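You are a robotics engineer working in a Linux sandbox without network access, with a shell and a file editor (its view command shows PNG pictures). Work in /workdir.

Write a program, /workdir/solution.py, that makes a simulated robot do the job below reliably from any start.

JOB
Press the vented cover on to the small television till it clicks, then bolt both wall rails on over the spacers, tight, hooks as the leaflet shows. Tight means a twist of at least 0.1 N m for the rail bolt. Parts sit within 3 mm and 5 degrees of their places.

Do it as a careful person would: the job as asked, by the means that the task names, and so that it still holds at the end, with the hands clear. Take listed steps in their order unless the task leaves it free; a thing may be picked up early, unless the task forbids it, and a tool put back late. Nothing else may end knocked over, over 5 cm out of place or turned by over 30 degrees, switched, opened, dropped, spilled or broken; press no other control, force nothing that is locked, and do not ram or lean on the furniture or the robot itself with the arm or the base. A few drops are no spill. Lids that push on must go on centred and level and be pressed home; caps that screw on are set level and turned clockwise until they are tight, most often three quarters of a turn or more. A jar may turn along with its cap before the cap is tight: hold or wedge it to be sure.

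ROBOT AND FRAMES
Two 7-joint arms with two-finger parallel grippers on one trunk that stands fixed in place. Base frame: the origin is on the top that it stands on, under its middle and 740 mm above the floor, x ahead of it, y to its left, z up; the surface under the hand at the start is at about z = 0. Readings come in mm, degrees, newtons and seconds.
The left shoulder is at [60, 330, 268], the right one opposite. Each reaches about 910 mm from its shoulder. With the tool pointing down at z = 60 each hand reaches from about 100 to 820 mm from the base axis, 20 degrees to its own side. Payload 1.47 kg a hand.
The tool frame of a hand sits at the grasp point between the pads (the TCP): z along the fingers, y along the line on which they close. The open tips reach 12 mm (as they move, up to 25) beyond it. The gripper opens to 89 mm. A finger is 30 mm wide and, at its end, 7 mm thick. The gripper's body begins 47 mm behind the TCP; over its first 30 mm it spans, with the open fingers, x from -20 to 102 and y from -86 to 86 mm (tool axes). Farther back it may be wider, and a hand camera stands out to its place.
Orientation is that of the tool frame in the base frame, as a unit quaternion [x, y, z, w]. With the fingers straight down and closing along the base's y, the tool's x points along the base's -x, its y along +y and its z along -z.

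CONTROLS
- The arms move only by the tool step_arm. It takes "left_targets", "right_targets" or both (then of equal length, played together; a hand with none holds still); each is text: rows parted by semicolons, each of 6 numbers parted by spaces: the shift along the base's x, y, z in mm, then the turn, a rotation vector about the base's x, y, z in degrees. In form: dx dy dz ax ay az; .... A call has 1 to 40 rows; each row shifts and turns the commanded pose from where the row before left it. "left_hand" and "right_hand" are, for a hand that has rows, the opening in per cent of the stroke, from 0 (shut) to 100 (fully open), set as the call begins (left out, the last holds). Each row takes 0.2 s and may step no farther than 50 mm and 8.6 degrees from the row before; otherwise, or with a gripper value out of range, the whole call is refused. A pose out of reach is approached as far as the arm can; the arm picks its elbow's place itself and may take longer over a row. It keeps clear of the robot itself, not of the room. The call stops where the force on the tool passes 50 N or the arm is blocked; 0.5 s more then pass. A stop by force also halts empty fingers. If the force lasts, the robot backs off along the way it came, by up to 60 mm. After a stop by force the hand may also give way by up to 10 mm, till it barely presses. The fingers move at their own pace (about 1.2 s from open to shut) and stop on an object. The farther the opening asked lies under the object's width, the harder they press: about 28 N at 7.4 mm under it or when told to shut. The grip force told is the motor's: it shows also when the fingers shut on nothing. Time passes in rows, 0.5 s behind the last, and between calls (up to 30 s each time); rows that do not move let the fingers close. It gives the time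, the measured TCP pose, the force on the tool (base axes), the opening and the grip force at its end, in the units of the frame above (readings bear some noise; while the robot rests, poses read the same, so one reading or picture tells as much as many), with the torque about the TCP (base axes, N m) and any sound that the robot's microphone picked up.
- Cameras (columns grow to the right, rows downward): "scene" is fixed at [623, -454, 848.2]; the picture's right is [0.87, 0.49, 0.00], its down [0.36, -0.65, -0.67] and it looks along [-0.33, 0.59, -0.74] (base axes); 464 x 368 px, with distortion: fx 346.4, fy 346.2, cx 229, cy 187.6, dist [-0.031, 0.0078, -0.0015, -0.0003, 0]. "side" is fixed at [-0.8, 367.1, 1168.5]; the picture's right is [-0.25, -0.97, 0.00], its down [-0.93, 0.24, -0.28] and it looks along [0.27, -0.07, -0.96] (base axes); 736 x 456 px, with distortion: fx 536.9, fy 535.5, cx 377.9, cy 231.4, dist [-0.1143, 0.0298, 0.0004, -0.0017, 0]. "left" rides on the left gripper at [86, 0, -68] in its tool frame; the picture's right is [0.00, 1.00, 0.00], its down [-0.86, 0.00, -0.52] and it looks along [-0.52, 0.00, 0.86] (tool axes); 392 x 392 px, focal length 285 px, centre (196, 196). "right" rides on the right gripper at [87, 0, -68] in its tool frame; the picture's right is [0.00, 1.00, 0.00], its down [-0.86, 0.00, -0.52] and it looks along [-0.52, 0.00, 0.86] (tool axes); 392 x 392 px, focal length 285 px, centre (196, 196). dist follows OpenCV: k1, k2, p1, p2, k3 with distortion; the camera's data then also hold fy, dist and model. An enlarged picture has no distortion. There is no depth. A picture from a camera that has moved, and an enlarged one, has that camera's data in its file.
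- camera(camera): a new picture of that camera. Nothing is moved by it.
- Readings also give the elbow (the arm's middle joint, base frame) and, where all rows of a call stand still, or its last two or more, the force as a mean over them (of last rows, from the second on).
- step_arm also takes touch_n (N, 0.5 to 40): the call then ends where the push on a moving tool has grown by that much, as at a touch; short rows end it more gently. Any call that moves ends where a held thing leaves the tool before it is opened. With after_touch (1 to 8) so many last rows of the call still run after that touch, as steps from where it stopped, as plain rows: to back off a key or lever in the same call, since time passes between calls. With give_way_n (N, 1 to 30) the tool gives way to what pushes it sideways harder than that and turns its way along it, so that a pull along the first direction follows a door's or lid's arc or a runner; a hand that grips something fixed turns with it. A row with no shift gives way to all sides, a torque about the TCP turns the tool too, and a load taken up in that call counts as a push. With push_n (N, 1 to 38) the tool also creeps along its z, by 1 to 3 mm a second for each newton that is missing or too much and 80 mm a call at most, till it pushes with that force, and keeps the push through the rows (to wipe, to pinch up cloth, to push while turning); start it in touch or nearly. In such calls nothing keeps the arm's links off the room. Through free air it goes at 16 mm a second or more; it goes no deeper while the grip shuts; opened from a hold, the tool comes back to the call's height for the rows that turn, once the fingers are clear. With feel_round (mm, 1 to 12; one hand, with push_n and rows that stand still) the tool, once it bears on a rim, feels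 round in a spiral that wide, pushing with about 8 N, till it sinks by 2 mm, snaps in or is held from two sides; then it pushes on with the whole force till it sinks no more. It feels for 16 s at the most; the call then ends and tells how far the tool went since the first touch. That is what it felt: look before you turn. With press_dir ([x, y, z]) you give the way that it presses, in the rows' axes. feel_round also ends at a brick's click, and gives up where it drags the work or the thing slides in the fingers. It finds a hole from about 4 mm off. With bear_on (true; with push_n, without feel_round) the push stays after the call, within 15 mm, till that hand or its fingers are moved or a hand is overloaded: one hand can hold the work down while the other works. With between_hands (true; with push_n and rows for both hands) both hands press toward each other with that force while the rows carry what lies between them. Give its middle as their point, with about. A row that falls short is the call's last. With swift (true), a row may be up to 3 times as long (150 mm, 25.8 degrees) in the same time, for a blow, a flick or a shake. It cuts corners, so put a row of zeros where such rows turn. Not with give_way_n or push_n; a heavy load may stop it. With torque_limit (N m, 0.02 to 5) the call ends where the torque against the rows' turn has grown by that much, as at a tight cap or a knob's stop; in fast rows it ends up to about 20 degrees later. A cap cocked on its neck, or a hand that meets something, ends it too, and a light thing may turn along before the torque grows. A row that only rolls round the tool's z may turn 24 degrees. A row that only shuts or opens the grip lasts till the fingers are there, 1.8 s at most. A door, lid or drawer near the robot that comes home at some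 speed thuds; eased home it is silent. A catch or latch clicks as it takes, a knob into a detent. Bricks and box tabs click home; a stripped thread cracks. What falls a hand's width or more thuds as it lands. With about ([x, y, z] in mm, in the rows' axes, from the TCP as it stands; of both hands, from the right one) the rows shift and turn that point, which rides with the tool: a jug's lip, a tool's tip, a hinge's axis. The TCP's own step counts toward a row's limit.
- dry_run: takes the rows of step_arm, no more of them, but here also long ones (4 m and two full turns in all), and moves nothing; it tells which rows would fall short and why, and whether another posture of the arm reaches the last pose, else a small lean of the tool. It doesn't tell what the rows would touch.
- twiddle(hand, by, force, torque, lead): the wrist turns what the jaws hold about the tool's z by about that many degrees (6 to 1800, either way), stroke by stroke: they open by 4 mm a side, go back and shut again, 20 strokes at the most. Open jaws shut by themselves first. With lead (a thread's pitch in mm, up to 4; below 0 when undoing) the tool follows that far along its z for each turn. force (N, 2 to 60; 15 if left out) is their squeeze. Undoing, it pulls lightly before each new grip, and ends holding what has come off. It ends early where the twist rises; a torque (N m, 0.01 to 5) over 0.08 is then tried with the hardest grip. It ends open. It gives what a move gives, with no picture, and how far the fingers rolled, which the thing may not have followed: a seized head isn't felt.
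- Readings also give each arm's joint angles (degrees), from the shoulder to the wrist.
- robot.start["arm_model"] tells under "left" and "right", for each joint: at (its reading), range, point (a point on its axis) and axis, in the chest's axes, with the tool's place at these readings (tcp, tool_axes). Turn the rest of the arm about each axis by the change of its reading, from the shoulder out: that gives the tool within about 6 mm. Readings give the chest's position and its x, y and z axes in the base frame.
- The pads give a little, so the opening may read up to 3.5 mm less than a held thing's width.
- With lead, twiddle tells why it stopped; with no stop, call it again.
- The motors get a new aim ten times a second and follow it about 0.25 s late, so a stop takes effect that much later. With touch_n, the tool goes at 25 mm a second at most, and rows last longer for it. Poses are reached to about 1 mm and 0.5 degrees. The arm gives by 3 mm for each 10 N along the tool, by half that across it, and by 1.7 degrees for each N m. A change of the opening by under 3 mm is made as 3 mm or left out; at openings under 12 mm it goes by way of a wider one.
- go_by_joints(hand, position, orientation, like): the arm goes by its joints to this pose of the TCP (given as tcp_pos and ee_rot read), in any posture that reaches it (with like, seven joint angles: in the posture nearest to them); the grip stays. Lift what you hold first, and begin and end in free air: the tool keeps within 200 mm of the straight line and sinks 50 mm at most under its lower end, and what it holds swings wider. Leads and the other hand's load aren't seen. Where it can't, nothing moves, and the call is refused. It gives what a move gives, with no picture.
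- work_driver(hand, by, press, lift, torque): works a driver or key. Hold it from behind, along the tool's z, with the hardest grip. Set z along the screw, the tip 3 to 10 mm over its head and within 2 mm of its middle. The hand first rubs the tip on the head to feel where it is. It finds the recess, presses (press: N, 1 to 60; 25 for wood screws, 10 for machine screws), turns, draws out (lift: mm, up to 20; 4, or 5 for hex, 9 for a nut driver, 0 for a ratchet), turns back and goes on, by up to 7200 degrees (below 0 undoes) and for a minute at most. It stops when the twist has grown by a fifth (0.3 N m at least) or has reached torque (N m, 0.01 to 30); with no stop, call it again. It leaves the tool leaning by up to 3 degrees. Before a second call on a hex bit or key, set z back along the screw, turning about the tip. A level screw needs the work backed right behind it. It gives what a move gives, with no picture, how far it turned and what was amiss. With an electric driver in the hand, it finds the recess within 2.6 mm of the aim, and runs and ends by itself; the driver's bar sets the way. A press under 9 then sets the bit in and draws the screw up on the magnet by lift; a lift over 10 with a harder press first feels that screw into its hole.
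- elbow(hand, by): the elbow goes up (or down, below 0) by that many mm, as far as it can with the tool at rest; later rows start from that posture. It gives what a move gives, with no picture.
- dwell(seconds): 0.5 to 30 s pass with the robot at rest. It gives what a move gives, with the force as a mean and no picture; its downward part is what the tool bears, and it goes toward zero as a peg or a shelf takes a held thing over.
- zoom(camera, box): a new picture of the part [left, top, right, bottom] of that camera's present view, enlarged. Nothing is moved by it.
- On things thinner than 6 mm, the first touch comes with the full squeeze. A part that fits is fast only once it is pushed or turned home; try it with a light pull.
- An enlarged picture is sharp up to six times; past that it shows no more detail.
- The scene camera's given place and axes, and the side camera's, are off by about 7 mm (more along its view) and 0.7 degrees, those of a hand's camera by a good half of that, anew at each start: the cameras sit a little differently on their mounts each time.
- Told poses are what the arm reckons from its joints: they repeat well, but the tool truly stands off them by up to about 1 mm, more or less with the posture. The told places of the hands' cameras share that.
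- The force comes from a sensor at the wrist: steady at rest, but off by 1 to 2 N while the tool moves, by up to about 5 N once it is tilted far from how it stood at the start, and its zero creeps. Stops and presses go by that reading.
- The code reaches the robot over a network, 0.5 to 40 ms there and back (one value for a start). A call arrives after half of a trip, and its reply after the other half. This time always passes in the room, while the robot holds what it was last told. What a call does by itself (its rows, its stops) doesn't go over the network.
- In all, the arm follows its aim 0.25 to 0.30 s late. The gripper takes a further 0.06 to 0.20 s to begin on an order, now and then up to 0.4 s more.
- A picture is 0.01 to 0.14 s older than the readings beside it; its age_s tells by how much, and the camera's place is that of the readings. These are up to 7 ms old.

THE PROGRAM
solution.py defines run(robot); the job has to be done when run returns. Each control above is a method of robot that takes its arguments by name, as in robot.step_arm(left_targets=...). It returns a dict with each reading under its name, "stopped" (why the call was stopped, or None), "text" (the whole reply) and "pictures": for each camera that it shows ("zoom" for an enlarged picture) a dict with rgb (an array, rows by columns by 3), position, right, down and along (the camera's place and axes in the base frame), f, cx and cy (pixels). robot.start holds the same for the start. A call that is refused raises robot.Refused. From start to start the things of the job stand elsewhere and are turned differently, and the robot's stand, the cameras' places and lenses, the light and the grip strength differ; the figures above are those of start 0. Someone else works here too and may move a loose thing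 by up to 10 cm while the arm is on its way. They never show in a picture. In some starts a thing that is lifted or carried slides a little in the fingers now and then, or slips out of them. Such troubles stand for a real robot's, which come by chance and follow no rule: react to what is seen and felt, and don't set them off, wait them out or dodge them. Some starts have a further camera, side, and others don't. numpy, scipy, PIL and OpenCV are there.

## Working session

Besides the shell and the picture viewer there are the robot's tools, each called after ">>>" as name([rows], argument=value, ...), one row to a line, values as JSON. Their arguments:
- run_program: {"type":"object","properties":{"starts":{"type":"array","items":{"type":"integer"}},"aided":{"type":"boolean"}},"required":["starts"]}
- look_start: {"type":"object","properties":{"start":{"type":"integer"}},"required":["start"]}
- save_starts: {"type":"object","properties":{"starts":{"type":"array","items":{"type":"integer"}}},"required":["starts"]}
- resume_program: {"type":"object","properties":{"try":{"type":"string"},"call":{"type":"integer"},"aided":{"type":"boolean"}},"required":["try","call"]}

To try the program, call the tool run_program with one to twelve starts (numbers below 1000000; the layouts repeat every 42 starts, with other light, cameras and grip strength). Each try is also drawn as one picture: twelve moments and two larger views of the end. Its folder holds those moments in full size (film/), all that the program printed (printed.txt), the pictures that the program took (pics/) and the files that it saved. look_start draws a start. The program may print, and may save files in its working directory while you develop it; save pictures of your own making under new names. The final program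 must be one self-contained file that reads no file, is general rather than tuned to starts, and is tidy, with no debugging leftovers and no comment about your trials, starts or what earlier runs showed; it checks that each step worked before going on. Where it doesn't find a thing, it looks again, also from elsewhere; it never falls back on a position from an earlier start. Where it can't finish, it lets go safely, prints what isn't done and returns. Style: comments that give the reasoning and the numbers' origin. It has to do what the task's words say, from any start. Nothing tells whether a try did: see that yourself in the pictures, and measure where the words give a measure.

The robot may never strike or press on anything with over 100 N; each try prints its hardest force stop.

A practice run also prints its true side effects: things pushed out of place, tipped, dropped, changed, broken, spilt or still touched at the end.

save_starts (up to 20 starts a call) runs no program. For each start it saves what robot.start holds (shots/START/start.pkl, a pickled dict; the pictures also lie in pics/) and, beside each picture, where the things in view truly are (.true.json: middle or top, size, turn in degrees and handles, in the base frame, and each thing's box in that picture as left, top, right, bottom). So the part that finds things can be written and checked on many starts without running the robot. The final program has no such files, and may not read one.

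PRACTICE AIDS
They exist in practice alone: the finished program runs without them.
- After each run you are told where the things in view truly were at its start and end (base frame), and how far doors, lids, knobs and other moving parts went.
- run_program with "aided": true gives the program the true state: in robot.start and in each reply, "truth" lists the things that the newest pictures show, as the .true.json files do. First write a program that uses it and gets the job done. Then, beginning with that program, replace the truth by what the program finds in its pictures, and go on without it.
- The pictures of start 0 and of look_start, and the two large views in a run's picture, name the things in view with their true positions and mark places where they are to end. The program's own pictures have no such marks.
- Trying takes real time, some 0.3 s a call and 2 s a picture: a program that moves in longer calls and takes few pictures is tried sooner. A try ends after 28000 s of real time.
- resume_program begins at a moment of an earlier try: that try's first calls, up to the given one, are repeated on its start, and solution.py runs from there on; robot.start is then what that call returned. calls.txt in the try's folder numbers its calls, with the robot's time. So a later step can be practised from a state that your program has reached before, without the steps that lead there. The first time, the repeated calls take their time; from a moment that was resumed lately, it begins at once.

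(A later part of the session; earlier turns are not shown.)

```bash
cd /workdir && cat src/p0_head.py src/p1_geom.py src/p2_arm.py
```

```text
"""Fit the vented cover, four spacers, two wall rails and four bolts to a small television.

The order is the leaflet's: cover (pressed till it snaps), spacers, rails with their hooks toward
the top of the set, bolts, and last the electric driver, which then goes back into its block.

All is found with the two hand cameras, which are first calibrated on the television's four brass
bosses. Each part is measured before it is gripped, again in the fingers, and again where it ends.

Units are mm, degrees and newtons. Sizes of parts and furniture were measured in camera pictures;
those of the hand and its limits come from the robot's description.
"""
from contextlib import suppress
from dataclasses import dataclass, field, replace

import cv2
import numpy as np
from scipy import ndimage
from scipy.optimize import least_squares
from scipy.sparse.csgraph import dijkstra
from scipy.spatial.transform import Rotation


class Trouble(Exception):
    """A step did not work; the caller may try it another way."""


# ------------------------------------------------------------------------------------ geometry

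UP = np.array([0.0, 0.0, 1.0])


def norm(v):
    return np.linalg.norm(v, axis=-1)


def wrap(degrees, period=360.0):
    return (degrees + period / 2) % period - period / 2


def bearing(v):
    return np.degrees(np.arctan2(v[..., 1], v[..., 0]))


def spin(axis, degrees):
    """Rotation matrices about a unit axis, one for each angle."""
    k = np.cross(np.eye(3), axis)
    a = np.radians(np.asarray(degrees, float))[..., None, None]
    return np.eye(3) + np.sin(a) * k + (1 - np.cos(a)) * (k @ k)


def down(yaw, pitch=0.0):
    """Tool axes with the fingers down and the camera looking toward `yaw`.

    The fingers always close level. A positive pitch raises the camera over them.
    """
    return spin(UP, yaw) @ spin([0, 1, 0], pitch) @ np.diag([-1.0, 1.0, -1.0])


def grid(*axes):
    """All combinations of the given values, one column for each axis."""
    return [a.ravel() for a in np.meshgrid(*axes, indexing="ij")]


@dataclass
class Pose:
    p: np.ndarray
    R: np.ndarray = field(default_factory=lambda: np.eye(3))

    def __post_init__(self):
        self.p = np.array(self.p, float)

    def __call__(self, points):
        return np.asarray(points, float) @ self.R.T + self.p

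    def __mul__(self, other):
        return Pose(self(other.p), self.R @ other.R)

    def inverse(self):
        return Pose(-self.p @ self.R, self.R.T)

    def shifted(self, by):
        return Pose(self.p + by, self.R)

    @property
    def yaw(self):
        return float(bearing(self.R[:, 0]))

    @property
    def tilt(self):
        return float(np.degrees(np.arccos(np.clip(self.R[2, 2], -1, 1))))


def nudge(v):
    """A pose from a shift and a rotation vector in degrees."""
    return Pose(v[:3], Rotation.from_rotvec(np.transpose(v[3:6]), degrees=True).as_matrix())


def level(x, y, z=0.0, yaw=0.0):
    return Pose([x, y, z], spin(UP, yaw))


def match(points, places):
    """The level pose that takes points as near as can be to their places."""
    a, b = points @ [1, 1j, 0], places @ [1, 1j, 0]
    turn = np.angle(np.vdot(a - a.mean(), b - b.mean()))
    shift = b.mean() - a.mean() * np.exp(1j * turn)
    return level(shift.real, shift.imag, 0, np.degrees(turn))


def turn_between(start, end):
    """The rotation vector, in degrees, that takes one set of axes to another."""
    return Rotation.from_matrix(end @ start.T).as_rotvec(degrees=True)


# ---------------------------------------------------------------------------- arm and hand model

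STROKE = 88.8
CAMERA_PLACE = np.array([86.7, 0.0, -68.2])
CAMERA_AXES = np.array([[0, 1, 0], [-0.856, 0, -0.517], [-0.517, 0, 0.856]]).T
WRIST_REACH = 645.0     # shoulder to wrist is 649 with the elbow straight, where control is poor
JOINT_MARGIN = 4.0


def finger_reach(opening):
    """How far the tips stand beyond the TCP: 12 open, 25 shut, as they swing on 55 mm links."""
    return np.sqrt(55.0**2 - (35.5 - (STROKE - opening) / 2) ** 2) - 30.0


def hand_balls(opening):
    """The hand as balls (x, y, z, radius) in the tool frame; the first 32 are the fingers."""
    tip, half = finger_reach(opening), opening / 2
    balls = [(x, s * (half + 3.5), tip - back, 3.5)
             for s in (-1, 1) for back in (3.5, 10) for x in np.linspace(-11.5, 11.5, 5)]
    balls += [(x, s * (half + 6), tip - back, 6.5)
              for s in (-1, 1) for back in (19, 31) for x in (-9, 0, 9)]
    for s in (-1, 1):
        balls += [(0, s * (half + 10), tip - 48, 16), (0, s * (half + 22), -48, 20),
                  (0, s * 18, -85, 40), (0, s * 18, -120, 40)]
    balls += [(-25, 0, -105, 28), (*CAMERA_PLACE, 24), (58, 0, -100, 20),
              (0, 0, -170, 50), (0, 0, -215, 55)]
    return np.array(balls)


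class Chain:
    """Kinematics of one arm, for many postures at once."""

    def __init__(self, start, side):
        model = start["arm_model"][side]
        chest = Pose(start["chest position"], np.array(start["chest axes"]).T)
        self.zero = np.array(model["at"])
        self.low, self.high = np.array(model["range"]).T
        self.low[1] = -75.0     # leaning back farther folds the hand on to the shoulder
        self.points = chest(model["point"])
        self.axes = np.array(model["axis"]) @ chest.R.T
        self.axes /= norm(self.axes)[:, None]
        self.tool = chest * Pose(model["tcp"], np.array(model["tool_axes"]).T)
        self.shoulder = self.points[1]

    def forward(self, q):
        """Tool places and axes, and each joint's point and axis."""
        q = np.atleast_2d(q)
        R, t = np.tile(np.eye(3), (len(q), 1, 1)), np.zeros((len(q), 3))
        points, axes = [], []
        for i in range(7):
            points.append(R @ self.points[i] + t)
            axes.append(R @ self.axes[i])
            R = R @ spin(self.axes[i], q[:, i] - self.zero[i])
            t = points[i] - R @ self.points[i]
        return R @ self.tool.p + t, R @ self.tool.R, np.stack(points, 1), np.stack(axes, 1)

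    def pose(self, q):
        p, R, _, _ = self.forward(q)
        return Pose(p[0], R[0])

    def solve(self, p, R, q, rounds=25):
        """Damped least squares from q, the way the arm's own controller moves; (q, reached)."""
        q = np.array(np.atleast_2d(q))
        low, high = self.low + JOINT_MARGIN, self.high - JOINT_MARGIN
        free = np.ones_like(q)
        for _ in range(rounds):
            tcp, axes, points, joints = self.forward(q)
            # 200 mm for a radian weighs a turn like the shift that it gives the wrist.
            miss = np.c_[p - tcp, 100 * np.cross(axes, R, axis=-2).sum(-1)]
            if norm(miss).max() < 0.05:
                break
            J = np.concatenate([np.cross(joints, tcp[:, None] - points), 200 * joints], -1)
            push = np.linalg.solve((J * free[..., None]).mT @ J + 60 * np.eye(6), miss[..., None])
            wish = np.degrees(J @ push)[..., 0]
            step = wish * free
            q = np.clip(q + step * (20 / np.maximum(20, abs(step).max(1)))[:, None], low, high)
            free = np.where((q <= low) & (wish < 0) | (q >= high) & (wish > 0), 0.0, 1.0)
        facing = (axes * R).sum((-1, -2)) > 2.9
        return q, (norm(miss) < 0.5) & facing & (norm(points[:, 4] - self.shoulder) < WRIST_REACH)

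    def postures(self, p, R, swivel=0.0):
        """Solve from a plain elbow-up posture that faces each target, the elbow swung aside."""
        q = np.tile([0.0, -10.0, swivel, 120.0, 0.0, 70.0, 0.0], (len(p), 1))
        wrist = p - 150 * R[..., 2]
        ahead = self.forward(q[0])[0][0] - self.shoulder
        q[:, 0] = wrap(bearing(wrist - self.shoulder) - bearing(ahead)) * self.axes[0, 2]
        _, axes, _, joints = self.forward(q)
        roll = np.arctan2((np.cross(axes[..., 1], R[..., 1]) * joints[:, 6]).sum(-1),
                          (axes[..., 1] * R[..., 1]).sum(-1))
        q[:, 6] = np.degrees(roll)
        return self.solve(p, R, q)

    def strain(self, q):
        """A cost that grows near the joints' ends, with a twisted arm and at full stretch."""
        room = np.minimum(q - self.low, self.high - q)
        stretch = norm(self.forward(q)[2][:, 4] - self.shoulder)
        return ((np.maximum(0, 18 - room) ** 2).sum(-1) / 100 + abs(q[:, [2, 4]]).sum(-1) / 80
                + np.maximum(0, stretch - WRIST_REACH + 30) / 15)

    def balls(self, q, hand):
        """Centres and radii of the balls that stand for the hand and, last six, the links."""
        tcp, axes, points, _ = self.forward(q)
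        shoulder, elbow, wrist = points[:, 1], points[:, 3], points[:, 4]
        links = [(2 * shoulder + elbow) / 3, (shoulder + 2 * elbow) / 3, elbow,
                 (2 * elbow + wrist) / 3, (elbow + 2 * wrist) / 3, wrist]
        centres = np.concatenate([hand[:, :3] @ axes.mT + tcp[:, None], np.stack(links, 1)], 1)
        return centres, np.r_[hand[:, 3], 80, 80, 115, 75, 70, 90]


def prism(centre, yaw, half_x, half_y, top, rounding=0.0):
    """An obstacle that stands on the table: a box, or with `rounding` a cylinder."""
    return [centre[0], centre[1], yaw, half_x, half_y, rounding, top]


def prism_gaps(points, prisms):
    """The distance from each point to the nearest prism, negative inside."""
    x, y, yaw, half_x, half_y, rounding, top = np.array(prisms, np.float32).T
    px, py, pz = np.moveaxis(points.astype(np.float32), -1, 0)[..., None]
    c, s = np.cos(np.radians(yaw)), np.sin(np.radians(yaw))
    u = abs((px - x) * c + (py - y) * s) - half_x
    v = abs((py - y) * c - (px - x) * s) - half_y
    aside = np.hypot(np.maximum(u, 0), np.maximum(v, 0)) + np.minimum(np.maximum(u, v), 0) - rounding
    above = pz - top
    outside = np.hypot(np.maximum(aside, 0), np.maximum(above, 0))
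    return (outside + np.minimum(np.maximum(aside, above), 0)).min(-1)


def ball_gaps(points, balls):
    return (norm(points[..., None, :] - balls[:, :3]) - balls[:, 3]).min(-1)


# ----------------------------------------------------------------------------------- the things

# Each kind as solids (x, y, half length, half width, rounding, bottom, top) in its own frame, whose
# origin is the middle of its underside. x runs from the cover's label to its vents, along a rail
# to its hook and along the blocks. The driver's origin is its tip.
SHAPES = {
    "cover": [(0, 0, 80, 85, 0, 0, 23), (5, 0, 35, 18, 0, 23, 39)],
    "spacer": [(0, 0, 0, 0, 8, 0, 14)],
    "rail": [(0, 0, 100, 16.9, 0, 0, 2), (0, -16, 99.9, 1, 0, 0.1, 12), (0, 16, 99.9, 1, 0, 0.1, 12),
             (90, 0, 10, 15, 0, 24, 26), (99, 0, 0.9, 14.9, 0, 1, 25)],
    "bolt": [(0, 0, 0, 0, 3, 0, 22), (0, 0, 0, 0, 5.5, 22, 26)],
    "driver": [(0, 0, 21, 21, 0, 90, 220), (0, 0, 8, 34, 0, 95, 110), (0, 0, 0, 0, 4, 0, 90)],
    "tool block": [(0, 0, 53, 35, 0, 0, 70)],
    "bolt block": [(0, 0, 68, 15, 0, 0, 18)],
}
BOSS_TOP = 55.0
BOSSES = np.array([[-50, -50, 0], [50, -50, 0], [-50, 50, 0], [50, 50, 0]], float)
DRIVER_TOP = 226.0      # as it stands in its block, its tip 6 mm over the bench
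TRANSIT_GAP = 20.0
STILL = np.zeros(6)


@dataclass(eq=False)
class Thing:
    kind: str
    pose: Pose
    shape: list = None
    fitted: bool = False
    failed: list = field(default_factory=list)      # (arm, tool axes) of grasps that did not work

    def __post_init__(self):
        self.shape = self.shape or SHAPES[self.kind]

    @property
    def toppled(self):
        return self.pose.tilt > 20

    def solids(self, count=24):
        """The corners of each of its convex solids, in its own frame."""
        a = (np.arange(count) + 0.5) * 2 * np.pi / count
        round_ = np.c_[np.cos(a), np.sin(a)]
        return [np.unique([(*p, z) for p in np.sign(round_) * (length, width) + rounding * round_ + (x, y)
                           for z in (bottom, top)], axis=0)
                for x, y, length, width, rounding, bottom, top in self.shape]

    def points(self):
        """Its corners and the points half way between them, close enough to test for a collision."""
        return np.concatenate([np.unique((s[:, None] + s).reshape(-1, 3) / 2, axis=0) for s in self.solids(4)])

    def middle(self):
        return self.pose([0, 0, max(solid[-1] for solid in self.shape) / 2])

    def prisms(self):
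        if self.toppled:
            corners = self.pose(np.concatenate(self.solids()))
            return [prism(self.middle(), 0, 0, 0, corners[:, 2].max(), norm((corners - self.middle())[:, :2]).max())]
        return [prism(self.pose([x, y, 0]), self.pose.yaw, length, width, self.pose.p[2] + top, rounding)
                for x, y, length, width, rounding, _, top in self.shape]


class Room:
    """What the arms have to keep clear of."""

    def __init__(self):
        self.tv = None      # on the table under the middle of the bosses, x toward the set's top
        self.things = []
        self.surveyed = False
        # The mast between the arms leans back from a clamp at the origin and carries a camera.
        self.mast = np.array([(-0.25 * (z - 120), 0, z, 25) for z in range(120, 760, 40)]
                             + [(-150, 0, 800, 110)])

    def furniture(self):
        prisms = [prism((0, 0), 0, 0, 0, 50, 57), prism((0, 0), 0, 0, 0, 130, 40)]     # the clamp
        if self.tv is None:     # the driver or the leaflet could be anywhere ahead
            return prisms + [prism((600, 0), 0, 200, 900, 270)]
        # (x, y, half depth, half width, top) from the set: its mat, itself, its bay, the leaflet
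        # leaning back in four steps, the wall behind the bench and the shelf to its left.
        boxes = [(7, 0, 148, 230, 10), (7, 0, 136, 217, 36), (0, 0, 85, 90, BOSS_TOP)]
        boxes += [(210 + 48 * i, 0, 26, 215, 67 * (i + 1)) for i in range(4)]
        boxes += [(500, 0, 100, 2000, 2000), (-400, 940, 410, 250, 2000)]
        return prisms + [prism(self.tv([x, y, 0]), self.tv.yaw, a, b, top) for x, y, a, b, top in boxes]

    def on_bench(self, points, margin=0.0):
        """Which of these points are over the bench top, which is 1210 mm wide, the set midway."""
        x, y, _ = np.moveaxis(self.tv.inverse()(points), -1, 0)
        return (abs(y) < 605 - margin) & (x < 360 - margin) & (points[..., 0] > -40 + margin)

    def prisms(self, ignore=()):
        prisms = self.furniture() + [p for t in self.things if t not in ignore for p in t.prisms()]
        if self.tv and not self.surveyed:   # the driver could stand anywhere beside the set
            prisms += [prism(self.tv([200, side * 450, 0]), self.tv.yaw, 160, 180, 230) for side in (-1, 1)]
        return prisms


# ------------------------------------------------------------------------------------- the arms

class Link:
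    """Passes calls to the robot and keeps its newest readings."""

    def __init__(self, robot):
        self.robot = robot
        self.readings = dict(robot.start)

    def __call__(self, control, **arguments):
        try:
            reply = getattr(self.robot, control)(**arguments)
        except self.robot.Refused as refusal:
            raise Trouble(f"{control} was refused: {refusal}") from refusal
        self.readings.update(reply)
        return reply


class Arm:
    def __init__(self, link, side, room):
        self.link, self.side, self.room = link, side, room
        self.chain = Chain(link.robot.start, side)
        self.base = self.chain.shoulder * [1, 1, 0]
        self.other = None
        self.aim = self.pose            # the commanded pose, from which rows count
        self.camera_error = np.zeros(6)
        self.held = None                # the thing in the fingers
        self.grip = None                # and its pose in the tool frame
        self.width = None               # the opening with which it was taken
        self.home = None                # and where it was taken from
        self.parked = False

    def read(self, name):
        return np.array(self.link.readings[f"{self.side}_{name}"], float)

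    @property
    def pose(self):
        return Pose(self.read("tcp_pos"), Rotation.from_quat(self.read("ee_rot")).as_matrix())

    @property
    def q(self):
        return self.read("joint angles")

    @property
    def opening(self):
        return float(self.read("opening"))

    @property
    def load(self):
        """Where the held thing is."""
        return self.pose * self.grip

    # Clearance and routes

    def column(self):
        return [prism(self.base, 0, 0, 0, 14, 64), prism(self.base, 0, 0, 0, 230, 47)]

    def body(self):
        """The whole arm as balls, where it is now."""
        centres, radii = self.chain.balls(self.q, hand_balls(self.opening)[32:])
        return np.c_[centres[0], radii + 25]

    def gaps(self, q, opening=None, ignore=(), snug=False, with_other=True):
        """For each posture the least gap between arm, hand or load and anything else.

        With `snug` the hand is at work: its load may touch, and the fingers' gaps count sixfold.
        """
        hand = hand_balls(self.opening if opening is None else opening)
        if self.held and not snug:
            corners = self.grip(self.held.points())
            hand = np.r_[hand, np.c_[corners, np.zeros(len(corners))]]
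        centres, radii = self.chain.balls(q, hand)
        prisms = self.room.prisms([self.held, *ignore]) + self.other.column()
        gap = prism_gaps(centres, prisms)
        # The robot refuses ways that come near the other shoulder and the arm folded over it.
        far = np.r_[self.room.mast, [(*(self.other.chain.shoulder + z * UP), 170) for z in (0, 120, 240)]]
        far = np.r_[far, self.other.body()] if with_other else far
        gap[:, 32:] = np.minimum(gap[:, 32:], ball_gaps(centres[:, 32:], far))
        gap[:, 32:] = np.minimum(gap[:, 32:], centres[:, 32:, 2])
        own = np.minimum(prism_gaps(centres[:, :-6], self.column()),
                         norm(centres[:, :-6] - self.chain.shoulder) - 85)
        own[:, 32:] -= 14       # the robot keeps its camera some 20 mm off its own body
        gap[:, :-6] = np.minimum(gap[:, :-6], own)
        gap -= radii
        gap[:, :32] *= 6 if snug else 1
        return gap.min(1)

    def postures(self, p, R, swivels=(0, -50, 50), **clearance):
        """The best posture for each pose and its cost, which is infinite where there is none."""
        best, costs = np.zeros((len(p), 7)), np.full(len(p), np.inf)
        for swivel in swivels:
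            todo = np.flatnonzero(costs > 1.0)
            if not len(todo):
                break
            q, reached = self.chain.postures(p[todo], R[todo], swivel)
            todo, q = todo[reached], q[reached]
            if len(todo):
                gap = self.gaps(q, with_other=False, **clearance)
                cost = np.where(gap > 6, self.chain.strain(q) + np.maximum(0, 30 - gap) / 10, np.inf)
                better = cost < costs[todo]
                best[todo[better]], costs[todo[better]] = q[better], cost[better]
        return best, costs

    def is_free(self, start, end, need):
        steps = int(abs(end - start).max() / 2.5) + 2
        return self.gaps(np.linspace(start, end, steps)).min() >= need

    def route(self, goal):
        """Postures that lead to `goal`, by way of raised ones where the straight way is not free."""
        ends = np.array([self.q, goal])
        needs = np.minimum(TRANSIT_GAP, self.gaps(ends) - 2)
        if self.is_free(*ends, needs.min()):
            return [goal]
        tcp, axes, _, _ = self.chain.forward(ends)
        end, rise, pull = grid([0, 1], [50, 120, 220], [0, 0.3, -0.4])
        raised = tcp[end] + rise[:, None] * UP + pull[:, None] * (self.base - tcp[end]) * [1, 1, 0]
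        near, near_ok = self.chain.solve(raised, axes[end], ends[end])
        share, j2, j4 = grid(np.linspace(0, 1, 4), [-45, -20, 5], [100, 125, 145])
        between = ends[0] + share[:, None] * (ends[1] - ends[0])
        between[:, 1:6] = np.c_[j2, 0 * j2, j4, 0 * j2, 180 - j4 - j2]   # fingers down
        nodes = np.r_[near[near_ok], between]
        nodes = np.r_[ends, nodes[self.gaps(nodes) > TRANSIT_GAP]]
        needs = np.r_[needs, np.full(len(nodes) - 2, TRANSIT_GAP)]
        lengths = norm((nodes[:, None] - nodes) * [1, 1.5, 1, 1, 0.6, 0.6, 0.2]) + 20
        lengths[0, 1] = lengths[1, 0] = np.inf
        free = set()
        for _ in range(300):
            distance, before = dijkstra(lengths, indices=1, return_predecessors=True)
            if np.isinf(distance[0]):
                break
            path = [0]
            while path[-1] != 1:
                path.append(before[path[-1]])
            for a, b in zip(path, path[1:]):
                if (a, b) not in free and not self.is_free(nodes[a], nodes[b], min(needs[[a, b]])):
                    lengths[a, b] = lengths[b, a] = np.inf
                    break
                free.add((a, b))
            else:
                return list(nodes[path[1:]])
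        raise Trouble(f"the {self.side} arm has no free way")

    # Moves

    def travel(self, goal):
        """Go to a posture through free air, in pieces short enough to stay on the checked line."""
        self.parked = False
        for waypoint in self.route(goal):
            pieces = int(abs(waypoint - self.q)[:6].max() / 60) + 1
            for q in np.linspace(self.q, waypoint, pieces + 1)[1:]:
                pose = self.chain.pose(q)
                reply = self.link("go_by_joints", hand=self.side, position=pose.p.tolist(), like=q.tolist(),
                                  orientation=Rotation.from_matrix(pose.R).as_quat().tolist())
                self.aim = self.pose if reply["stopped"] else pose
                if reply["stopped"]:
                    raise Trouble(f"the {self.side} arm was stopped: {reply['stopped']}")

    def targets(self, rows):
        return {f"{self.side}_targets": ";".join(" ".join(f"{v:.3f}" for v in row) for row in rows)}

    def step(self, rows, opening=None, **options):
        """Play rows of step_arm and keep track of the commanded pose."""
        self.parked = False
        if opening is not None:
            options[f"{self.side}_hand"] = float(np.clip(100 * opening / STROKE, 0, 100))
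        reply = self.link("step_arm", **self.targets(rows), **options)
        total = np.sum(rows, 0)
        self.aim = Pose(self.aim.p + total[:3], nudge(total).R @ self.aim.R)
        if reply["stopped"] or "push_n" in options or "out of reach" in reply["text"]:
            self.aim = self.pose
        return reply

    def rows_to(self, target, stride):
        whole = np.r_[target.p - self.aim.p, turn_between(self.aim.R, target.R)]
        count = int(min(38, max(norm(whole[:3]) / stride, norm(whole[3:]) / 8) + 1))
        return [whole / count] * count

    def can_move(self, target):
        return "would fall short" not in self.link("dry_run", **self.targets(self.rows_to(target, 15)))["text"]

    def move(self, target, stride=35.0, **options):
        """Go straight to a pose, by `stride` mm a row at most, and come to rest there."""
        return self.step(self.rows_to(target, stride) + [STILL], **options)

    def settle(self, target, within=0.4):
        """Go to a pose and trim what friction in the joints leaves, which is up to 0.7 mm."""
        self.move(target)
        for gain in (0.8, 0.6, 0.4, 0.4):
            miss = target.p - self.pose.p
            if norm(miss[:2]) < within and abs(miss[2]) < 1.5:
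                return
            self.move(self.aim.shifted(gain * miss))
        if norm(target.p - self.pose.p) > 2:
            raise Trouble(f"the {self.side} hand does not get to its place")

    def rise(self, height, **options):
        return self.move(self.aim.shifted(height * UP), **options)

    def press(self, force, **options):
        return self.step([STILL] * 4, push_n=force, press_dir=[0, 0, -1], **options)

    def set_opening(self, opening):
        return self.step([STILL], opening)

    def park(self):
        """Fold the arm up high, turned as far from the middle of the bench as the shelf allows."""
        if self.parked:
            return
        turns = np.array([75.0, 50, 25, 0]) * np.sign(self.base[1])
        if self.room.tv is None and self.side == "left":
            turns = turns[-1:]      # the shelf's place is not known yet
        q, costs = self.postures(self.base + spin(UP, turns) @ [250, 0, 450], down(turns + 180), [0])
        self.travel(q[np.argmin(costs - abs(turns) / 100)])
        self.parked = True

    # Pictures

    def camera(self, tool=None):
        """The camera's pose (x right, y down, z along its view) for a tool pose."""
        return (tool or self.pose) * Pose(CAMERA_PLACE, CAMERA_AXES) * nudge(self.camera_error)

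    def picture(self, box):
        data = self.link("zoom", camera=self.side, box=[int(v) for v in box])["pictures"]["zoom"]
        # The picture's axes are told to more digits than the tool's quaternion.
        u, _, vt = np.linalg.svd(np.array([data["right"], data["down"], data["along"]]).T @ CAMERA_AXES.T)
        tool = Pose(self.read("tcp_pos"), u @ vt)
        centre = np.array([data["cx"], data["cy"]]) - 0.5       # told for pixel corners
        return Shot(data["rgb"].astype(np.float32), data["f"], centre, tool, self.camera(tool))

    def look(self, target, width):
        """An enlarged picture of about `width` mm round a point."""
        x, y, depth = self.camera().inverse()(target)
        half = int(np.clip(FOCAL * width / depth / 2, 33, PICTURE / 2))     # sharp up to six times
        corner = np.clip(np.round(FOCAL * np.array([x, y]) / depth + PICTURE / 2 - half), 0, PICTURE - 2 * half)
        return self.picture([*corner, *(corner + 2 * half)])

    def panorama(self):
        """The whole view at twice the resolution, put together from its quarters."""
        if not self.held and self.opening < 80:
            self.set_opening(STROKE)
        half = PICTURE // 2
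        shots = [self.picture([x, y, x + half, y + half]) for y in (0, half) for x in (0, half)]
        # Each quarter has an exposure of its own, so match them along their seams.
        a, b, c, d = (shot.rgb for shot in shots)
        upper = np.hstack([a, b * a[:, -2:].sum() / b[:, :2].sum()])
        lower = np.hstack([c, d * c[:, -2:].sum() / d[:, :2].sum()])
        return replace(shots[0], rgb=np.vstack([upper, lower * upper[-2:].sum() / lower[:2].sum()]))


def viewpoints(target, distance, yaw, pitch):
    """Tool places and axes from which the camera looks at a point."""
    R = down(yaw, pitch)
    return target - R @ CAMERA_PLACE - (R @ CAMERA_AXES[:, 2]) * np.asarray(distance)[..., None], R
```

```bash
cd /workdir && cat src/p3_vis.py src/p4_bench.py
```

```text
# --------------------------------------------------------------------------------------- vision

PICTURE = 392
FOCAL = 284.6


@dataclass
class Shot:
    rgb: np.ndarray
    f: float
    centre: np.ndarray
    tool: Pose
    camera: Pose

    def project(self, points):
        v = (points - self.camera.p) @ self.camera.R
        return self.f * v[..., :2] / np.maximum(v[..., 2:], 1e-3) + self.centre

    def on_plane(self, pixels, z):
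        """Where the rays through these pixels meet the level plane at height z."""
        flat = (np.asarray(pixels, float) - self.centre) / self.f
        rays = np.concatenate([flat, np.ones_like(flat[..., :1])], -1) @ self.camera.R.T
        return self.camera.p + rays * ((z - self.camera.p[2]) / np.minimum(rays[..., 2:], -1e-3))

    def pixel_size(self, points):
        return norm(points - self.camera.p) / self.f

    def shows(self, points, border=3):
        pixels = self.project(points)
        return ((pixels > border) & (pixels < len(self.rgb) - 1 - border)).all(-1)

    def sample(self, pixels, image=None):
        """The picture's values at these pixels, NaN outside it."""
        image = self.rgb if image is None else image
        return cv2.remap(image, np.clip(pixels, -9, 9999).astype(np.float32), None, cv2.INTER_LINEAR,
                         borderValue=(np.nan,) * 3)

    def showing(self, image):
        """The same view with a one-channel image in place of its colours."""
        return replace(self, rgb=np.dstack([image] * 3).astype(np.float32))

    def plan(self, frame, half, cell, image=None):
        """The level plane of `frame` as seen from straight above, and each cell's place."""
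        steps = np.arange(-half, half + cell / 2, cell)
        places = frame(np.stack(np.meshgrid(steps, steps, [0.0], indexing="ij"), -1)[:, :, 0])
        return self.sample(self.project(places), image), places


# An outline is an array of edge points: place, tangent and polarity. Tangents run anticlockwise
# round a patch that is lighter (+1) or darker (-1) than its surroundings, or just different (0).

def circle(radius, centre, polarity, count=40, arc=(0, 360)):
    a = np.radians(np.linspace(*arc, count, endpoint=False))
    c, s = np.cos(a), np.sin(a)
    return np.c_[radius * np.c_[c, s, 0 * a] + centre, -s, c, 0 * a, np.full(count, polarity)]


def line(start, end, polarity, count=12):
    along = np.subtract(end, start) / norm(np.subtract(end, start))
    return np.c_[np.linspace(start, end, count), np.tile([*along, polarity], (count, 1))]


def oblong(x, half_x, half_y, z, polarity, spacing=3.0):
    """The sides of a rectangle on the x axis, without its corners, which may be rounded."""
    corners = np.array([(x + i * half_x, j * half_y, z) for i, j in ((1, -1), (1, 1), (-1, 1), (-1, -1))])
    return np.concatenate([line(0.8 * a + 0.2 * b, 0.2 * a + 0.8 * b, polarity, int(0.6 * norm(b - a) / spacing) + 2)
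                           for a, b in zip(corners, np.roll(corners, -1, 0))])


def moved(outline, pose):
    return np.c_[pose(outline[:, :3]), outline[:, 3:6] @ pose.R.T, outline[:, 6]]


def pierced(outline, eye, depth):
    """The rim of a hole as seen from `eye`: where its wall shows, the lower edge bounds the view."""
    inward = np.cross(UP, outline[:, 3:6])
    outline = outline.copy()
    outline[:, 2] -= depth * (((eye - outline[:, :3]) * inward).sum(-1) > 0)
    return outline


def normals_in(shot, points, tangents):
    """Pixels of outline points and the outward normals there."""
    pixels = shot.project(points)
    along = shot.project(points + 0.1 * tangents) - pixels
    return pixels, along[..., ::-1] * [-1, 1] / (norm(along)[..., None] + 1e-9)


def contrast(shot, image, pixels, across, polarity):
    """The step in an image from outside to inside, zero where the picture ends."""
    step = shot.sample(pixels - across, image) - shot.sample(pixels + across, image)
    return np.nan_to_num(np.where(polarity == 0, norm(step) / 1.7, polarity * step.mean(-1)))


def search(shot, outline, start, spans, grain):
    """Try all shifts and turns within `spans`, `grain` mm apart; gives the one with the clearest edges."""
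    steps = grain * np.repeat([1, np.degrees(1 / norm(outline[:, :3]).max())], 3)
    moves = np.column_stack(grid(*(np.linspace(-span, span, 2 * int(np.ceil(span / step)) + 1)
                                   for span, step in zip(spans, steps))))
    band = max(1.5, 0.8 * grain / shot.pixel_size(start.p))
    image = np.log(cv2.GaussianBlur(shot.rgb, (0, 0), band / 2) + 10)
    scores = []
    for some in np.array_split(moves, len(moves) // 3000 + 1):
        R = (start.R @ nudge(some.T).R).mT
        pixels, normals = normals_in(shot, outline[:, :3] @ R + start(some[:, None, :3]), outline[:, 3:6] @ R)
        # Many faint edges count for more than a few glaring ones.
        scores.append(np.tanh(contrast(shot, image, pixels, band * normals, outline[:, 6]) / 0.2).mean(1))
    return moves[np.argmax(np.concatenate(scores) - 0.03 * norm(moves / np.maximum(spans, 1e-9)))]


def find_edges(shot, image, outline, reach):
    """Look `reach` mm to both sides of each outline point for the clearest edge.

    Gives the pixels found, the normals there, and which points found an edge.
    """
    pixels, normals = normals_in(shot, outline[:, :3], outline[:, 3:6])
    offsets = np.maximum(reach / shot.pixel_size(outline[:, :3]), 2.5)[:, None] * np.linspace(-1, 1, 41)
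    line_up = pixels[:, None] + offsets[..., None] * normals[:, None]
    step = contrast(shot, image, line_up, 1.5 * normals[:, None], outline[:, 6:])
    best = (step * (1 - 0.5 * np.linspace(-1, 1, 41) ** 2))[:, 1:-1].argmax(1) + 1
    rows = np.arange(len(best))
    before, peak, after = (step[rows, best + k] for k in (-1, 0, 1))
    between = np.clip(0.5 * (after - before) / np.maximum(2 * peak - before - after, 1e-6), -1, 1)
    found = pixels + (offsets[rows, best] + between * (offsets[:, 1] - offsets[:, 0]))[:, None] * normals
    return found, normals, peak > 2 + 0.04 * shot.sample(found[None], image)[0].mean(-1)    # over the grain


def fit(shot, outline, start, spans, grain):
    """Move an outline on to a picture's edges; gives its pose and the share of points that agree.

    `spans` tells how far each of the shifts and turns in the outline's own frame may be off.
    One more unknown takes up the blur, which makes light patches grow.
    """
    image = cv2.GaussianBlur(shot.rgb, (0, 0), 1.0)
    size = shot.pixel_size(start(outline[:, :3]))
    scales = np.r_[spans, 0.15]
    free = scales > 0

    def unpack(x):
        full = np.zeros(7)
        full[free] = x * scales[free]
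        return start * nudge(full), full[6]

    def misses(x):
        pose, growth = unpack(x)
        across = ((shot.project(pose(outline[:, :3])) - pixels) * normals).sum(-1)
        return across * size + growth * outline[:, 6]

    x = np.r_[search(shot, outline, start, spans, grain), 0][free] / scales[free]
    for reach in grain * np.array([1.5, 0.9, 0.6]):
        pixels, normals, clear = find_edges(shot, image, moved(outline, unpack(x)[0]), reach)
        scale = max(reach / 4, size.mean())
        x = least_squares(lambda x: np.r_[misses(x)[clear] / scale, x], x, loss="cauchy", max_nfev=12).x
    pose = unpack(x)[0]
    agree = clear & (abs(misses(x)) < np.maximum(0.35 * grain, 1.2 * size))
    return pose, float(agree.sum() / max(shot.shows(pose(outline[:, :3])).sum(), len(outline) / 2))


def radii(half, cell):
    steps = np.arange(-half, half + cell / 2, cell)
    return np.hypot(steps[:, None], steps)


def mean_over(image, mask):
    return cv2.filter2D(image, -1, mask.astype(np.float32) / mask.sum(), borderType=cv2.BORDER_REPLICATE)


def ring_scores(shot, frame, half, inner, outer, cell=0.7):
    """For each place round `frame`: how much lighter a ring is there than its middle and its rim.

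    A mere hole has no `outer` radius, and a light spot no `inner` one.
    """
    view, places = shot.plan(frame, half, cell)
    light = np.log(np.nan_to_num(view @ [1, 1, -1], nan=60.0).clip(0) + 10)    # brass counts as light
    edge = outer or inner + 3
    r = radii(cell * np.ceil((edge + 3) / cell), cell)
    ring = mean_over(light, (r > inner + 0.5) & (r < edge - 0.5))
    scores = [ring - mean_over(light, r < inner - 0.5)] if inner else []
    if outer:       # each quarter of the rim has to be darker, as it is not along a mere edge
        rim, offsets = (r > outer + 0.5) & (r < outer + 3), np.indices(r.shape) - len(r) // 2
        quarters = [mean_over(light, rim & (sign * o > abs(other))) for o, other in (offsets, offsets[::-1]) for sign in (-1, 1)]
        scores.append(2 * ring - np.max(quarters, 0) - np.mean(quarters, 0))
    return np.min(scores, 0), places


def find_ring(shot, place, inner, outer, reach):
    """The exact middle of such a ring within `reach` of a place, or None."""
    scores, places = ring_scores(shot, Pose(place), reach + 12, inner, outer, 0.35)
    scores[norm(places - place) > reach] = -1
    start = Pose(places.reshape(-1, 3)[scores.argmax()])
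    # The light spot is a bolt's head, and its 1 mm chamfer may be lit or dark.
    outlines = [circle(inner, 0, -1)] if inner else [circle(outer - 1, 0, 1), circle(outer, -UP, 1)]
    pose, agreement = max((fit(shot, outline, start, [1.5, 1.5, 0, 0, 0, 0], 0.5) for outline in outlines),
                          key=lambda result: result[1])
    note("  ring", round(agreement, 2), round(scores.max(), 2))
    return pose.p if agreement > 0.45 and scores.max() > 0.1 else None


def find_slot(shot, start):
    """The middles of a rail's slot and of the faint bore of the spacer under it, or None."""
    rim = pierced(oblong(0, 6, 3.5, 2, 1, 0.6), start.inverse()(shot.camera.p), 2)
    slot, slot_agrees = fit(shot, rim, start, [6, 4, 0, 0, 0, 0], 0.6)
    # The slot is hardly wider than the bore, of which only the two ends are sure to show.
    ends = np.r_[circle(3.2, 0, -1, 14, (-50, 57)), circle(3.2, 0, -1, 14, (130, 237))]
    bore, bore_agrees = fit(shot, ends, slot, [3.6, 1.6, 0, 0, 0, 0], 0.4)
    note("  slot", round(slot_agrees, 2), round(bore_agrees, 2), ((slot.p - bore.p) @ start.R)[:2].round(1))
    return (slot.p, bore.p) if slot_agrees > 0.55 and bore_agrees > 0.4 else None


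def find_square(maps, places, yaws):
    """The best four scores, one from each map, that lie as the bosses do; gives their frame and mean."""
    cell = norm(places[1, 0] - places[0, 0])
    ahead = bearing(places[1, 0] - places[0, 0])
    maps = [ndimage.maximum_filter(np.clip(scores, 0, 0.6), 3) + 0.05 * scores for scores in maps]
    best = (-np.inf, None)
    for yaw in yaws:
        offsets = np.round(BOSSES @ spin(UP, yaw).T / cell).astype(int)[:, :2]
        total = sum(ndimage.shift(scores, -offset, order=0) for scores, offset in zip(maps, offsets)) / 4
        at = np.unravel_index(total.argmax(), total.shape)
        if total[at] > best[0]:
            best = (total[at], level(*places[at], ahead + yaw))
    return best[1], best[0]


def find_board(shot):
    """The middle of the green circuit board in the set's open bay, or None."""
    view, places = shot.plan(level(350, 0, 45), 420, 3)
    red, green, blue = np.moveaxis(np.nan_to_num(view), -1, 0)
    share = ndimage.uniform_filter(((green > 1.2 * red + 3) & (green > blue)).astype(float), 27)
    if share.max() < 0.25:      # it is 62 by 125 mm and fills over half of this 81 mm window
        return None
    patches = ndimage.label(share > 0.6 * share.max())[0]
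    return places[patches == patches.flat[share.argmax()]].mean(0)


BOSS = np.r_[circle(8.25, 0, 1), circle(2.6, 0, -1, 20)]


def calibrate(sightings, tv):
    """Fit the camera's mounting error and the bosses' place to (shot, boss, pixel) sightings."""
    def misses(x):
        bosses = (tv * level(x[6], x[7], BOSS_TOP + x[8], x[9]))(BOSSES)
        errors = []
        for shot, boss, pixel in sightings:
            shot.camera = shot.tool * Pose(CAMERA_PLACE, CAMERA_AXES) * nudge(x)
            errors.append((shot.project(bosses[boss]) - pixel) * shot.pixel_size(bosses[boss]))
        # The mount is said to be off by about 4 mm and 0.4 degrees; the bosses' height is known.
        return np.r_[np.ravel(errors), 0.2 * x[:6] / [4, 4, 4, 0.4, 0.4, 0.4], 0.2 * x[8] / 0.3]

    result = least_squares(misses, np.zeros(10), loss="soft_l1", f_scale=0.3)
    x = result.x
    return x[:6], tv * level(x[6], x[7], 0, x[9]), float(np.sqrt(np.mean(result.fun**2)))


# ----------------------------------------------------------------------- finding loose things

def hulls(shot, thing):
    """The outline of each solid of a thing as this camera sees it: (own corners, pixels)."""
    for solid in thing.solids():
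        pixels = shot.project(thing.pose(solid)).astype(np.float32)
        order = cv2.convexHull(pixels, clockwise=True, returnPoints=False)[:, 0]
        yield solid[order], pixels[order]


def stencil(shot, thing):
    mask = np.zeros(shot.rgb.shape[:2], np.uint8)
    for _, pixels in hulls(shot, thing):
        cv2.fillConvexPoly(mask, np.round(np.clip(pixels, -2000, 3000) * 8).astype(np.int32), 1, shift=3)
    return mask > 0


def silhouette(shot, thing, spacing):
    """The outline of a thing against the bench, as a light patch."""
    parts = list(hulls(shot, thing))
    edges = []
    for corners, own in parts:
        for start, end in zip(corners, np.roll(corners, -1, 0)):
            inset = (end - start) / (2 * (count := int(norm(end - start) / spacing) + 1))
            for edge in line(start + inset, end - inset * 0.99, 1, count):
                pixel = shot.project(thing.pose(edge[:3])).tolist()
                if all(other is own or cv2.pointPolygonTest(other, pixel, False) < 0 for _, other in parts):
                    edges.append(edge)
    return np.array(edges)


def rail_slots(polarity, z):
    return np.concatenate([oblong(x, half, 3.5, z, polarity, half / 4) for x, half in ((-50, 6), (0, 20), (50, 6))])


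def centroid(mask):
    return np.argwhere(mask).mean(0)[::-1]


def lying(kind, yaw):
    """The pose of a toppled spacer or bolt at the origin, its top end toward `yaw`."""
    tilt, height = {"spacer": (90.0, 8.0), "bolt": (83.5, 3.0)}[kind]   # a bolt rests on head and tip
    return level(0, 0, height, yaw) * nudge([0, 0, 0, 0, tilt, 0])


class BenchView:
    """A picture of the bench, in which parts are told from the wood by their colour.

    Wood has log(red / blue) of about 0.6, in shadow too; black, white and steel parts lie some
    0.4 under that whatever the camera's colour cast. `strange` is 0 on wood and 1 on such parts.
    """

    def __init__(self, shot, room):
        self.shot, self.room = shot, room
        self.logs = np.log(cv2.GaussianBlur(shot.rgb, (0, 0), 1.0) + 6)
        warmth = self.logs[..., 0] - self.logs[..., 2]
        self.ground = shot.on_plane(np.moveaxis(np.indices(warmth.shape)[::-1], 0, -1), 0)
        bench = room.on_bench(self.ground)
        usual = np.clip(np.percentile(warmth[bench], 85), 0.4, 0.9) if bench.any() else 0.6
        wood = (bench & (abs(warmth - usual) < 0.25)).astype(np.float32)
        # The varnish pales where a lamp is mirrored in it, so compare with the wood close by.
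        window = (len(warmth) // 5,) * 2
        nearby = (cv2.blur(warmth * wood, window) + 0.02 * (usual - 0.05)) / (cv2.blur(wood, window) + 0.02)
        self.strange = np.clip((nearby - warmth) / 0.38, 0, 1).astype(np.float32)
        yellow = 2 * self.logs[..., 1] - self.logs[..., 0] - self.logs[..., 2]
        self.yellow = (yellow - np.median(yellow[wood > 0] if wood.any() else 0)) * (self.strange < 0.5)

    def is_gone(self, thing):
        """True where bare wood shows in the place of a thing."""
        if thing.kind not in ("cover", "spacer", "rail", "bolt", "other") or not self.shot.shows(thing.middle(), 12):
            return False
        mask = stencil(self.shot, thing)
        return mask.any() and self.strange[mask].mean() < 0.25

    def refine(self, thing, reach):
        """Fit a thing's outline, leaving it on the bench; gives the pose and how well it agrees."""
        small = thing.kind in ("spacer", "bolt")
        shot = self.shot.showing(100 + 60 * self.strange)
        frame = level(*thing.middle()[:2])
        own = frame.inverse() * thing.pose
        outline = silhouette(shot, thing, 1.5 if small else 5)
        if thing.kind == "rail":    # wood shows through the slots
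            outline = np.r_[outline, rail_slots(-1, 1.5)]
        turn = 12 if thing.toppled else 0 if small else 5
        pose, agreement = fit(shot, moved(outline, own), frame, [reach, reach, 0, 0, 0, turn], 1.2 if small else 3)
        return pose * own, agreement

    def rectangles(self, image, length, width, least, turns):
        """Places where a rectangle is higher in `image` than a band round it, the best first."""
        cell = 3.0
        middle = self.shot.on_plane([len(image) / 2] * 2, 12)
        half = cell * int(min(520, 0.9 * norm(middle - self.shot.camera.p)) / cell)
        view, places = self.shot.plan(level(*middle), half, cell, image.astype(np.float32))
        known = np.isfinite(view)
        steps = np.arange(-42, 43) * cell
        best, best_yaw = np.zeros(view.shape), np.zeros(view.shape)
        for yaw in np.arange(0, turns, 3):
            c, s = np.cos(np.radians(yaw)), np.sin(np.radians(yaw))
            out = np.maximum(abs(steps[:, None] * c + steps * s) - length / 2, abs(steps * c - steps[:, None] * s) - width / 2)
            score = (mean_over(np.where(known, view, 0), out < -2)
                     - mean_over(np.where(known, view, 0.5 * least), (out > 3) & (out < 12)))
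            best_yaw[score > best], best = yaw, np.maximum(best, score)
        best *= self.room.on_bench(places) & (prism_gaps(places, self.room.furniture()) > 0)
        while best.max() > least:
            at = np.unravel_index(best.argmax(), best.shape)
            yield level(*places[at][:2], 0, best_yaw[at])
            u, v, _ = np.moveaxis(level(*places[at], best_yaw[at]).inverse()(places), -1, 0)
            best[(abs(u) < length) & (abs(v) < width)] = 0

    def lightness(self, pose, x, z, half):
        """The mean log brightness of a small level patch of a thing."""
        view, _ = self.shot.plan(pose * level(x, 0, z), half, 1.0, self.logs)
        return view.mean() if np.isfinite(view).all() else np.nan

    def covers(self):
        """The cover; of its four possible turns the right one has the pale label at x = -58."""
        for pose in self.rectangles(self.strange, 165, 165, 0.55, 90):
            turns = [pose * level(0, 0, 0, yaw) for yaw in (0, 90, 180, 270)]
            labels = np.array([self.lightness(turn, -56, 23, 8) for turn in turns])
            if np.isfinite(labels).all() and labels.max() > np.sort(labels)[-2] + 0.15:
                pose, agreement = self.refine(Thing("cover", turns[labels.argmax()]), 14)
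                if agreement > 0.55:
                    yield Thing("cover", pose)

    def rails(self):
        """The rails; the end with the steel hook is the lighter one."""
        for pose in self.rectangles(self.strange, 200, 36, 0.55, 180):
            turns = [pose, pose * level(0, 0, 0, 180)]
            hooks = np.array([self.lightness(turn, 90, 26, 5) for turn in turns])
            if abs(hooks[0] - hooks[1]) > 0.2:
                pose, agreement = self.refine(Thing("rail", turns[hooks.argmax()]), 9)
                if agreement > 0.55:
                    yield Thing("rail", pose)

    def bolt_blocks(self):
        """The bolts' wooden block: yellower than the bench, with four dark holes 34 mm apart."""
        for pose in self.rectangles(self.yellow, 134, 30, 0.03, 180):
            light, _ = self.shot.plan(pose * level(0, 0, 18), 70, 1.0, self.logs[..., 0])
            r = radii(7, 1.0)
            pits = np.nan_to_num(ndimage.minimum_filter(light, footprint=(r > 5.5) & (r < 7)) - light)
            if sum(pits[i:i + 17, 64:77].max() > 0.25 for i in (11, 45, 79, 113)) >= 3:
                yield Thing("bolt block", pose)

    def drivers(self):
        """The electric driver, by the white cross on its blue top, and the block it stands in."""
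        blue = (self.logs[..., 2] - self.logs[..., 0] > 0.55) & (self.logs[..., 2] - self.logs[..., 1] > 0.33)
        marks, _ = ndimage.label(ndimage.binary_fill_holes(blue) & ~blue)
        for mark in np.flatnonzero(np.bincount(marks.ravel())[1:] > 20) + 1:
            points = self.shot.on_plane(np.argwhere(marks == mark)[:, ::-1], DRIVER_TOP)
            middle = points.mean(0)
            arms = (points - middle) @ [1, 1j, 0]
            fourfold = (arms**4).sum() / (abs(arms) ** 4).sum()
            round_it = self.shot.sample(self.shot.project(middle + circle(14, 0, 0)[None, :, :3]), blue.astype(np.float32))
            if 4 < abs(arms).max() < 11 and abs(fourfold) > 0.3 and round_it.mean() > 0.9:
                # The block's long side faces the one who works here.
                yaw = wrap(np.degrees(np.angle(fourfold)) / 4, 90) + 90
                yield Thing("driver", level(*middle[:2], DRIVER_TOP - 220, yaw))

    def patches(self):
        """Strange patches with wood all round them: (mask, middle, area in square mm)."""
        labels, _ = ndimage.label(self.strange > 0.5)
        rim = np.r_[labels[0], labels[-1], labels[:, 0], labels[:, -1]]
        for label in np.setdiff1d(np.flatnonzero(np.bincount(labels.ravel()) > 25), np.r_[0, rim]):
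            mask = ndimage.binary_fill_holes(labels == label)
            middle = self.shot.on_plane(centroid(mask), 12)
            if self.room.on_bench(middle, 5) and prism_gaps(middle, self.room.furniture()) > 0:
                yield mask, middle, mask.sum() * self.shot.pixel_size(middle) ** 2

    def identify(self, mask):
        """The spacer or bolt, standing or lying, whose silhouette covers a patch best, and how well."""
        guesses = [Thing(kind, level(0, 0)) for kind in ("spacer", "bolt")]
        guesses += [Thing("spacer", lying("spacer", yaw)) for yaw in range(0, 180, 10)]
        guesses += [Thing("bolt", lying("bolt", yaw)) for yaw in range(0, 360, 10)]
        aim, scores = centroid(mask), []
        for guess in guesses:
            z = guess.middle()[2]
            guess.pose = guess.pose.shifted(self.shot.on_plane(aim, z) - guess.middle())
            guess.pose = guess.pose.shifted(self.shot.on_plane(aim, z) - self.shot.on_plane(centroid(stencil(self.shot, guess)), z))
            drawn = stencil(self.shot, guess)
            # Things stand until they are upset, and seen from afar a spacer looks alike either way.
            scores.append((drawn & mask).sum() / (drawn | mask).sum() + 0.03 * (not guess.toppled))
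        return guesses[np.argmax(scores)], max(scores)

    def things(self):
        """All that is recognised here; what else lies clear of the rest is an obstacle."""
        found = [*self.covers(), *self.rails(), *self.bolt_blocks(), *self.drivers()]
        taken = np.zeros(self.strange.shape, bool)
        for thing in found + [t for t in self.room.things if t.kind in ("driver", "tool block")]:
            taken |= stencil(self.shot, thing)
        for mask, middle, area in self.patches():
            if taken[mask].mean() > 0.2 or area < 60:
                continue
            thing, overlap = self.identify(mask) if area < 520 else (None, 0)
            if overlap < 0.72:
                points = self.shot.on_plane(np.argwhere(mask)[:, ::-1], 12)[:, :2]
                (x, y), (length, width), yaw = cv2.minAreaRect(points.astype(np.float32))
                if max(length, width) > 260 or min(length, width) > 60:
                    continue
                thing = Thing("other", level(x, y, 0, yaw), [(0, 0, length / 2, width / 2, 0, 0, 32)])
            found.append(thing)
        return found
```

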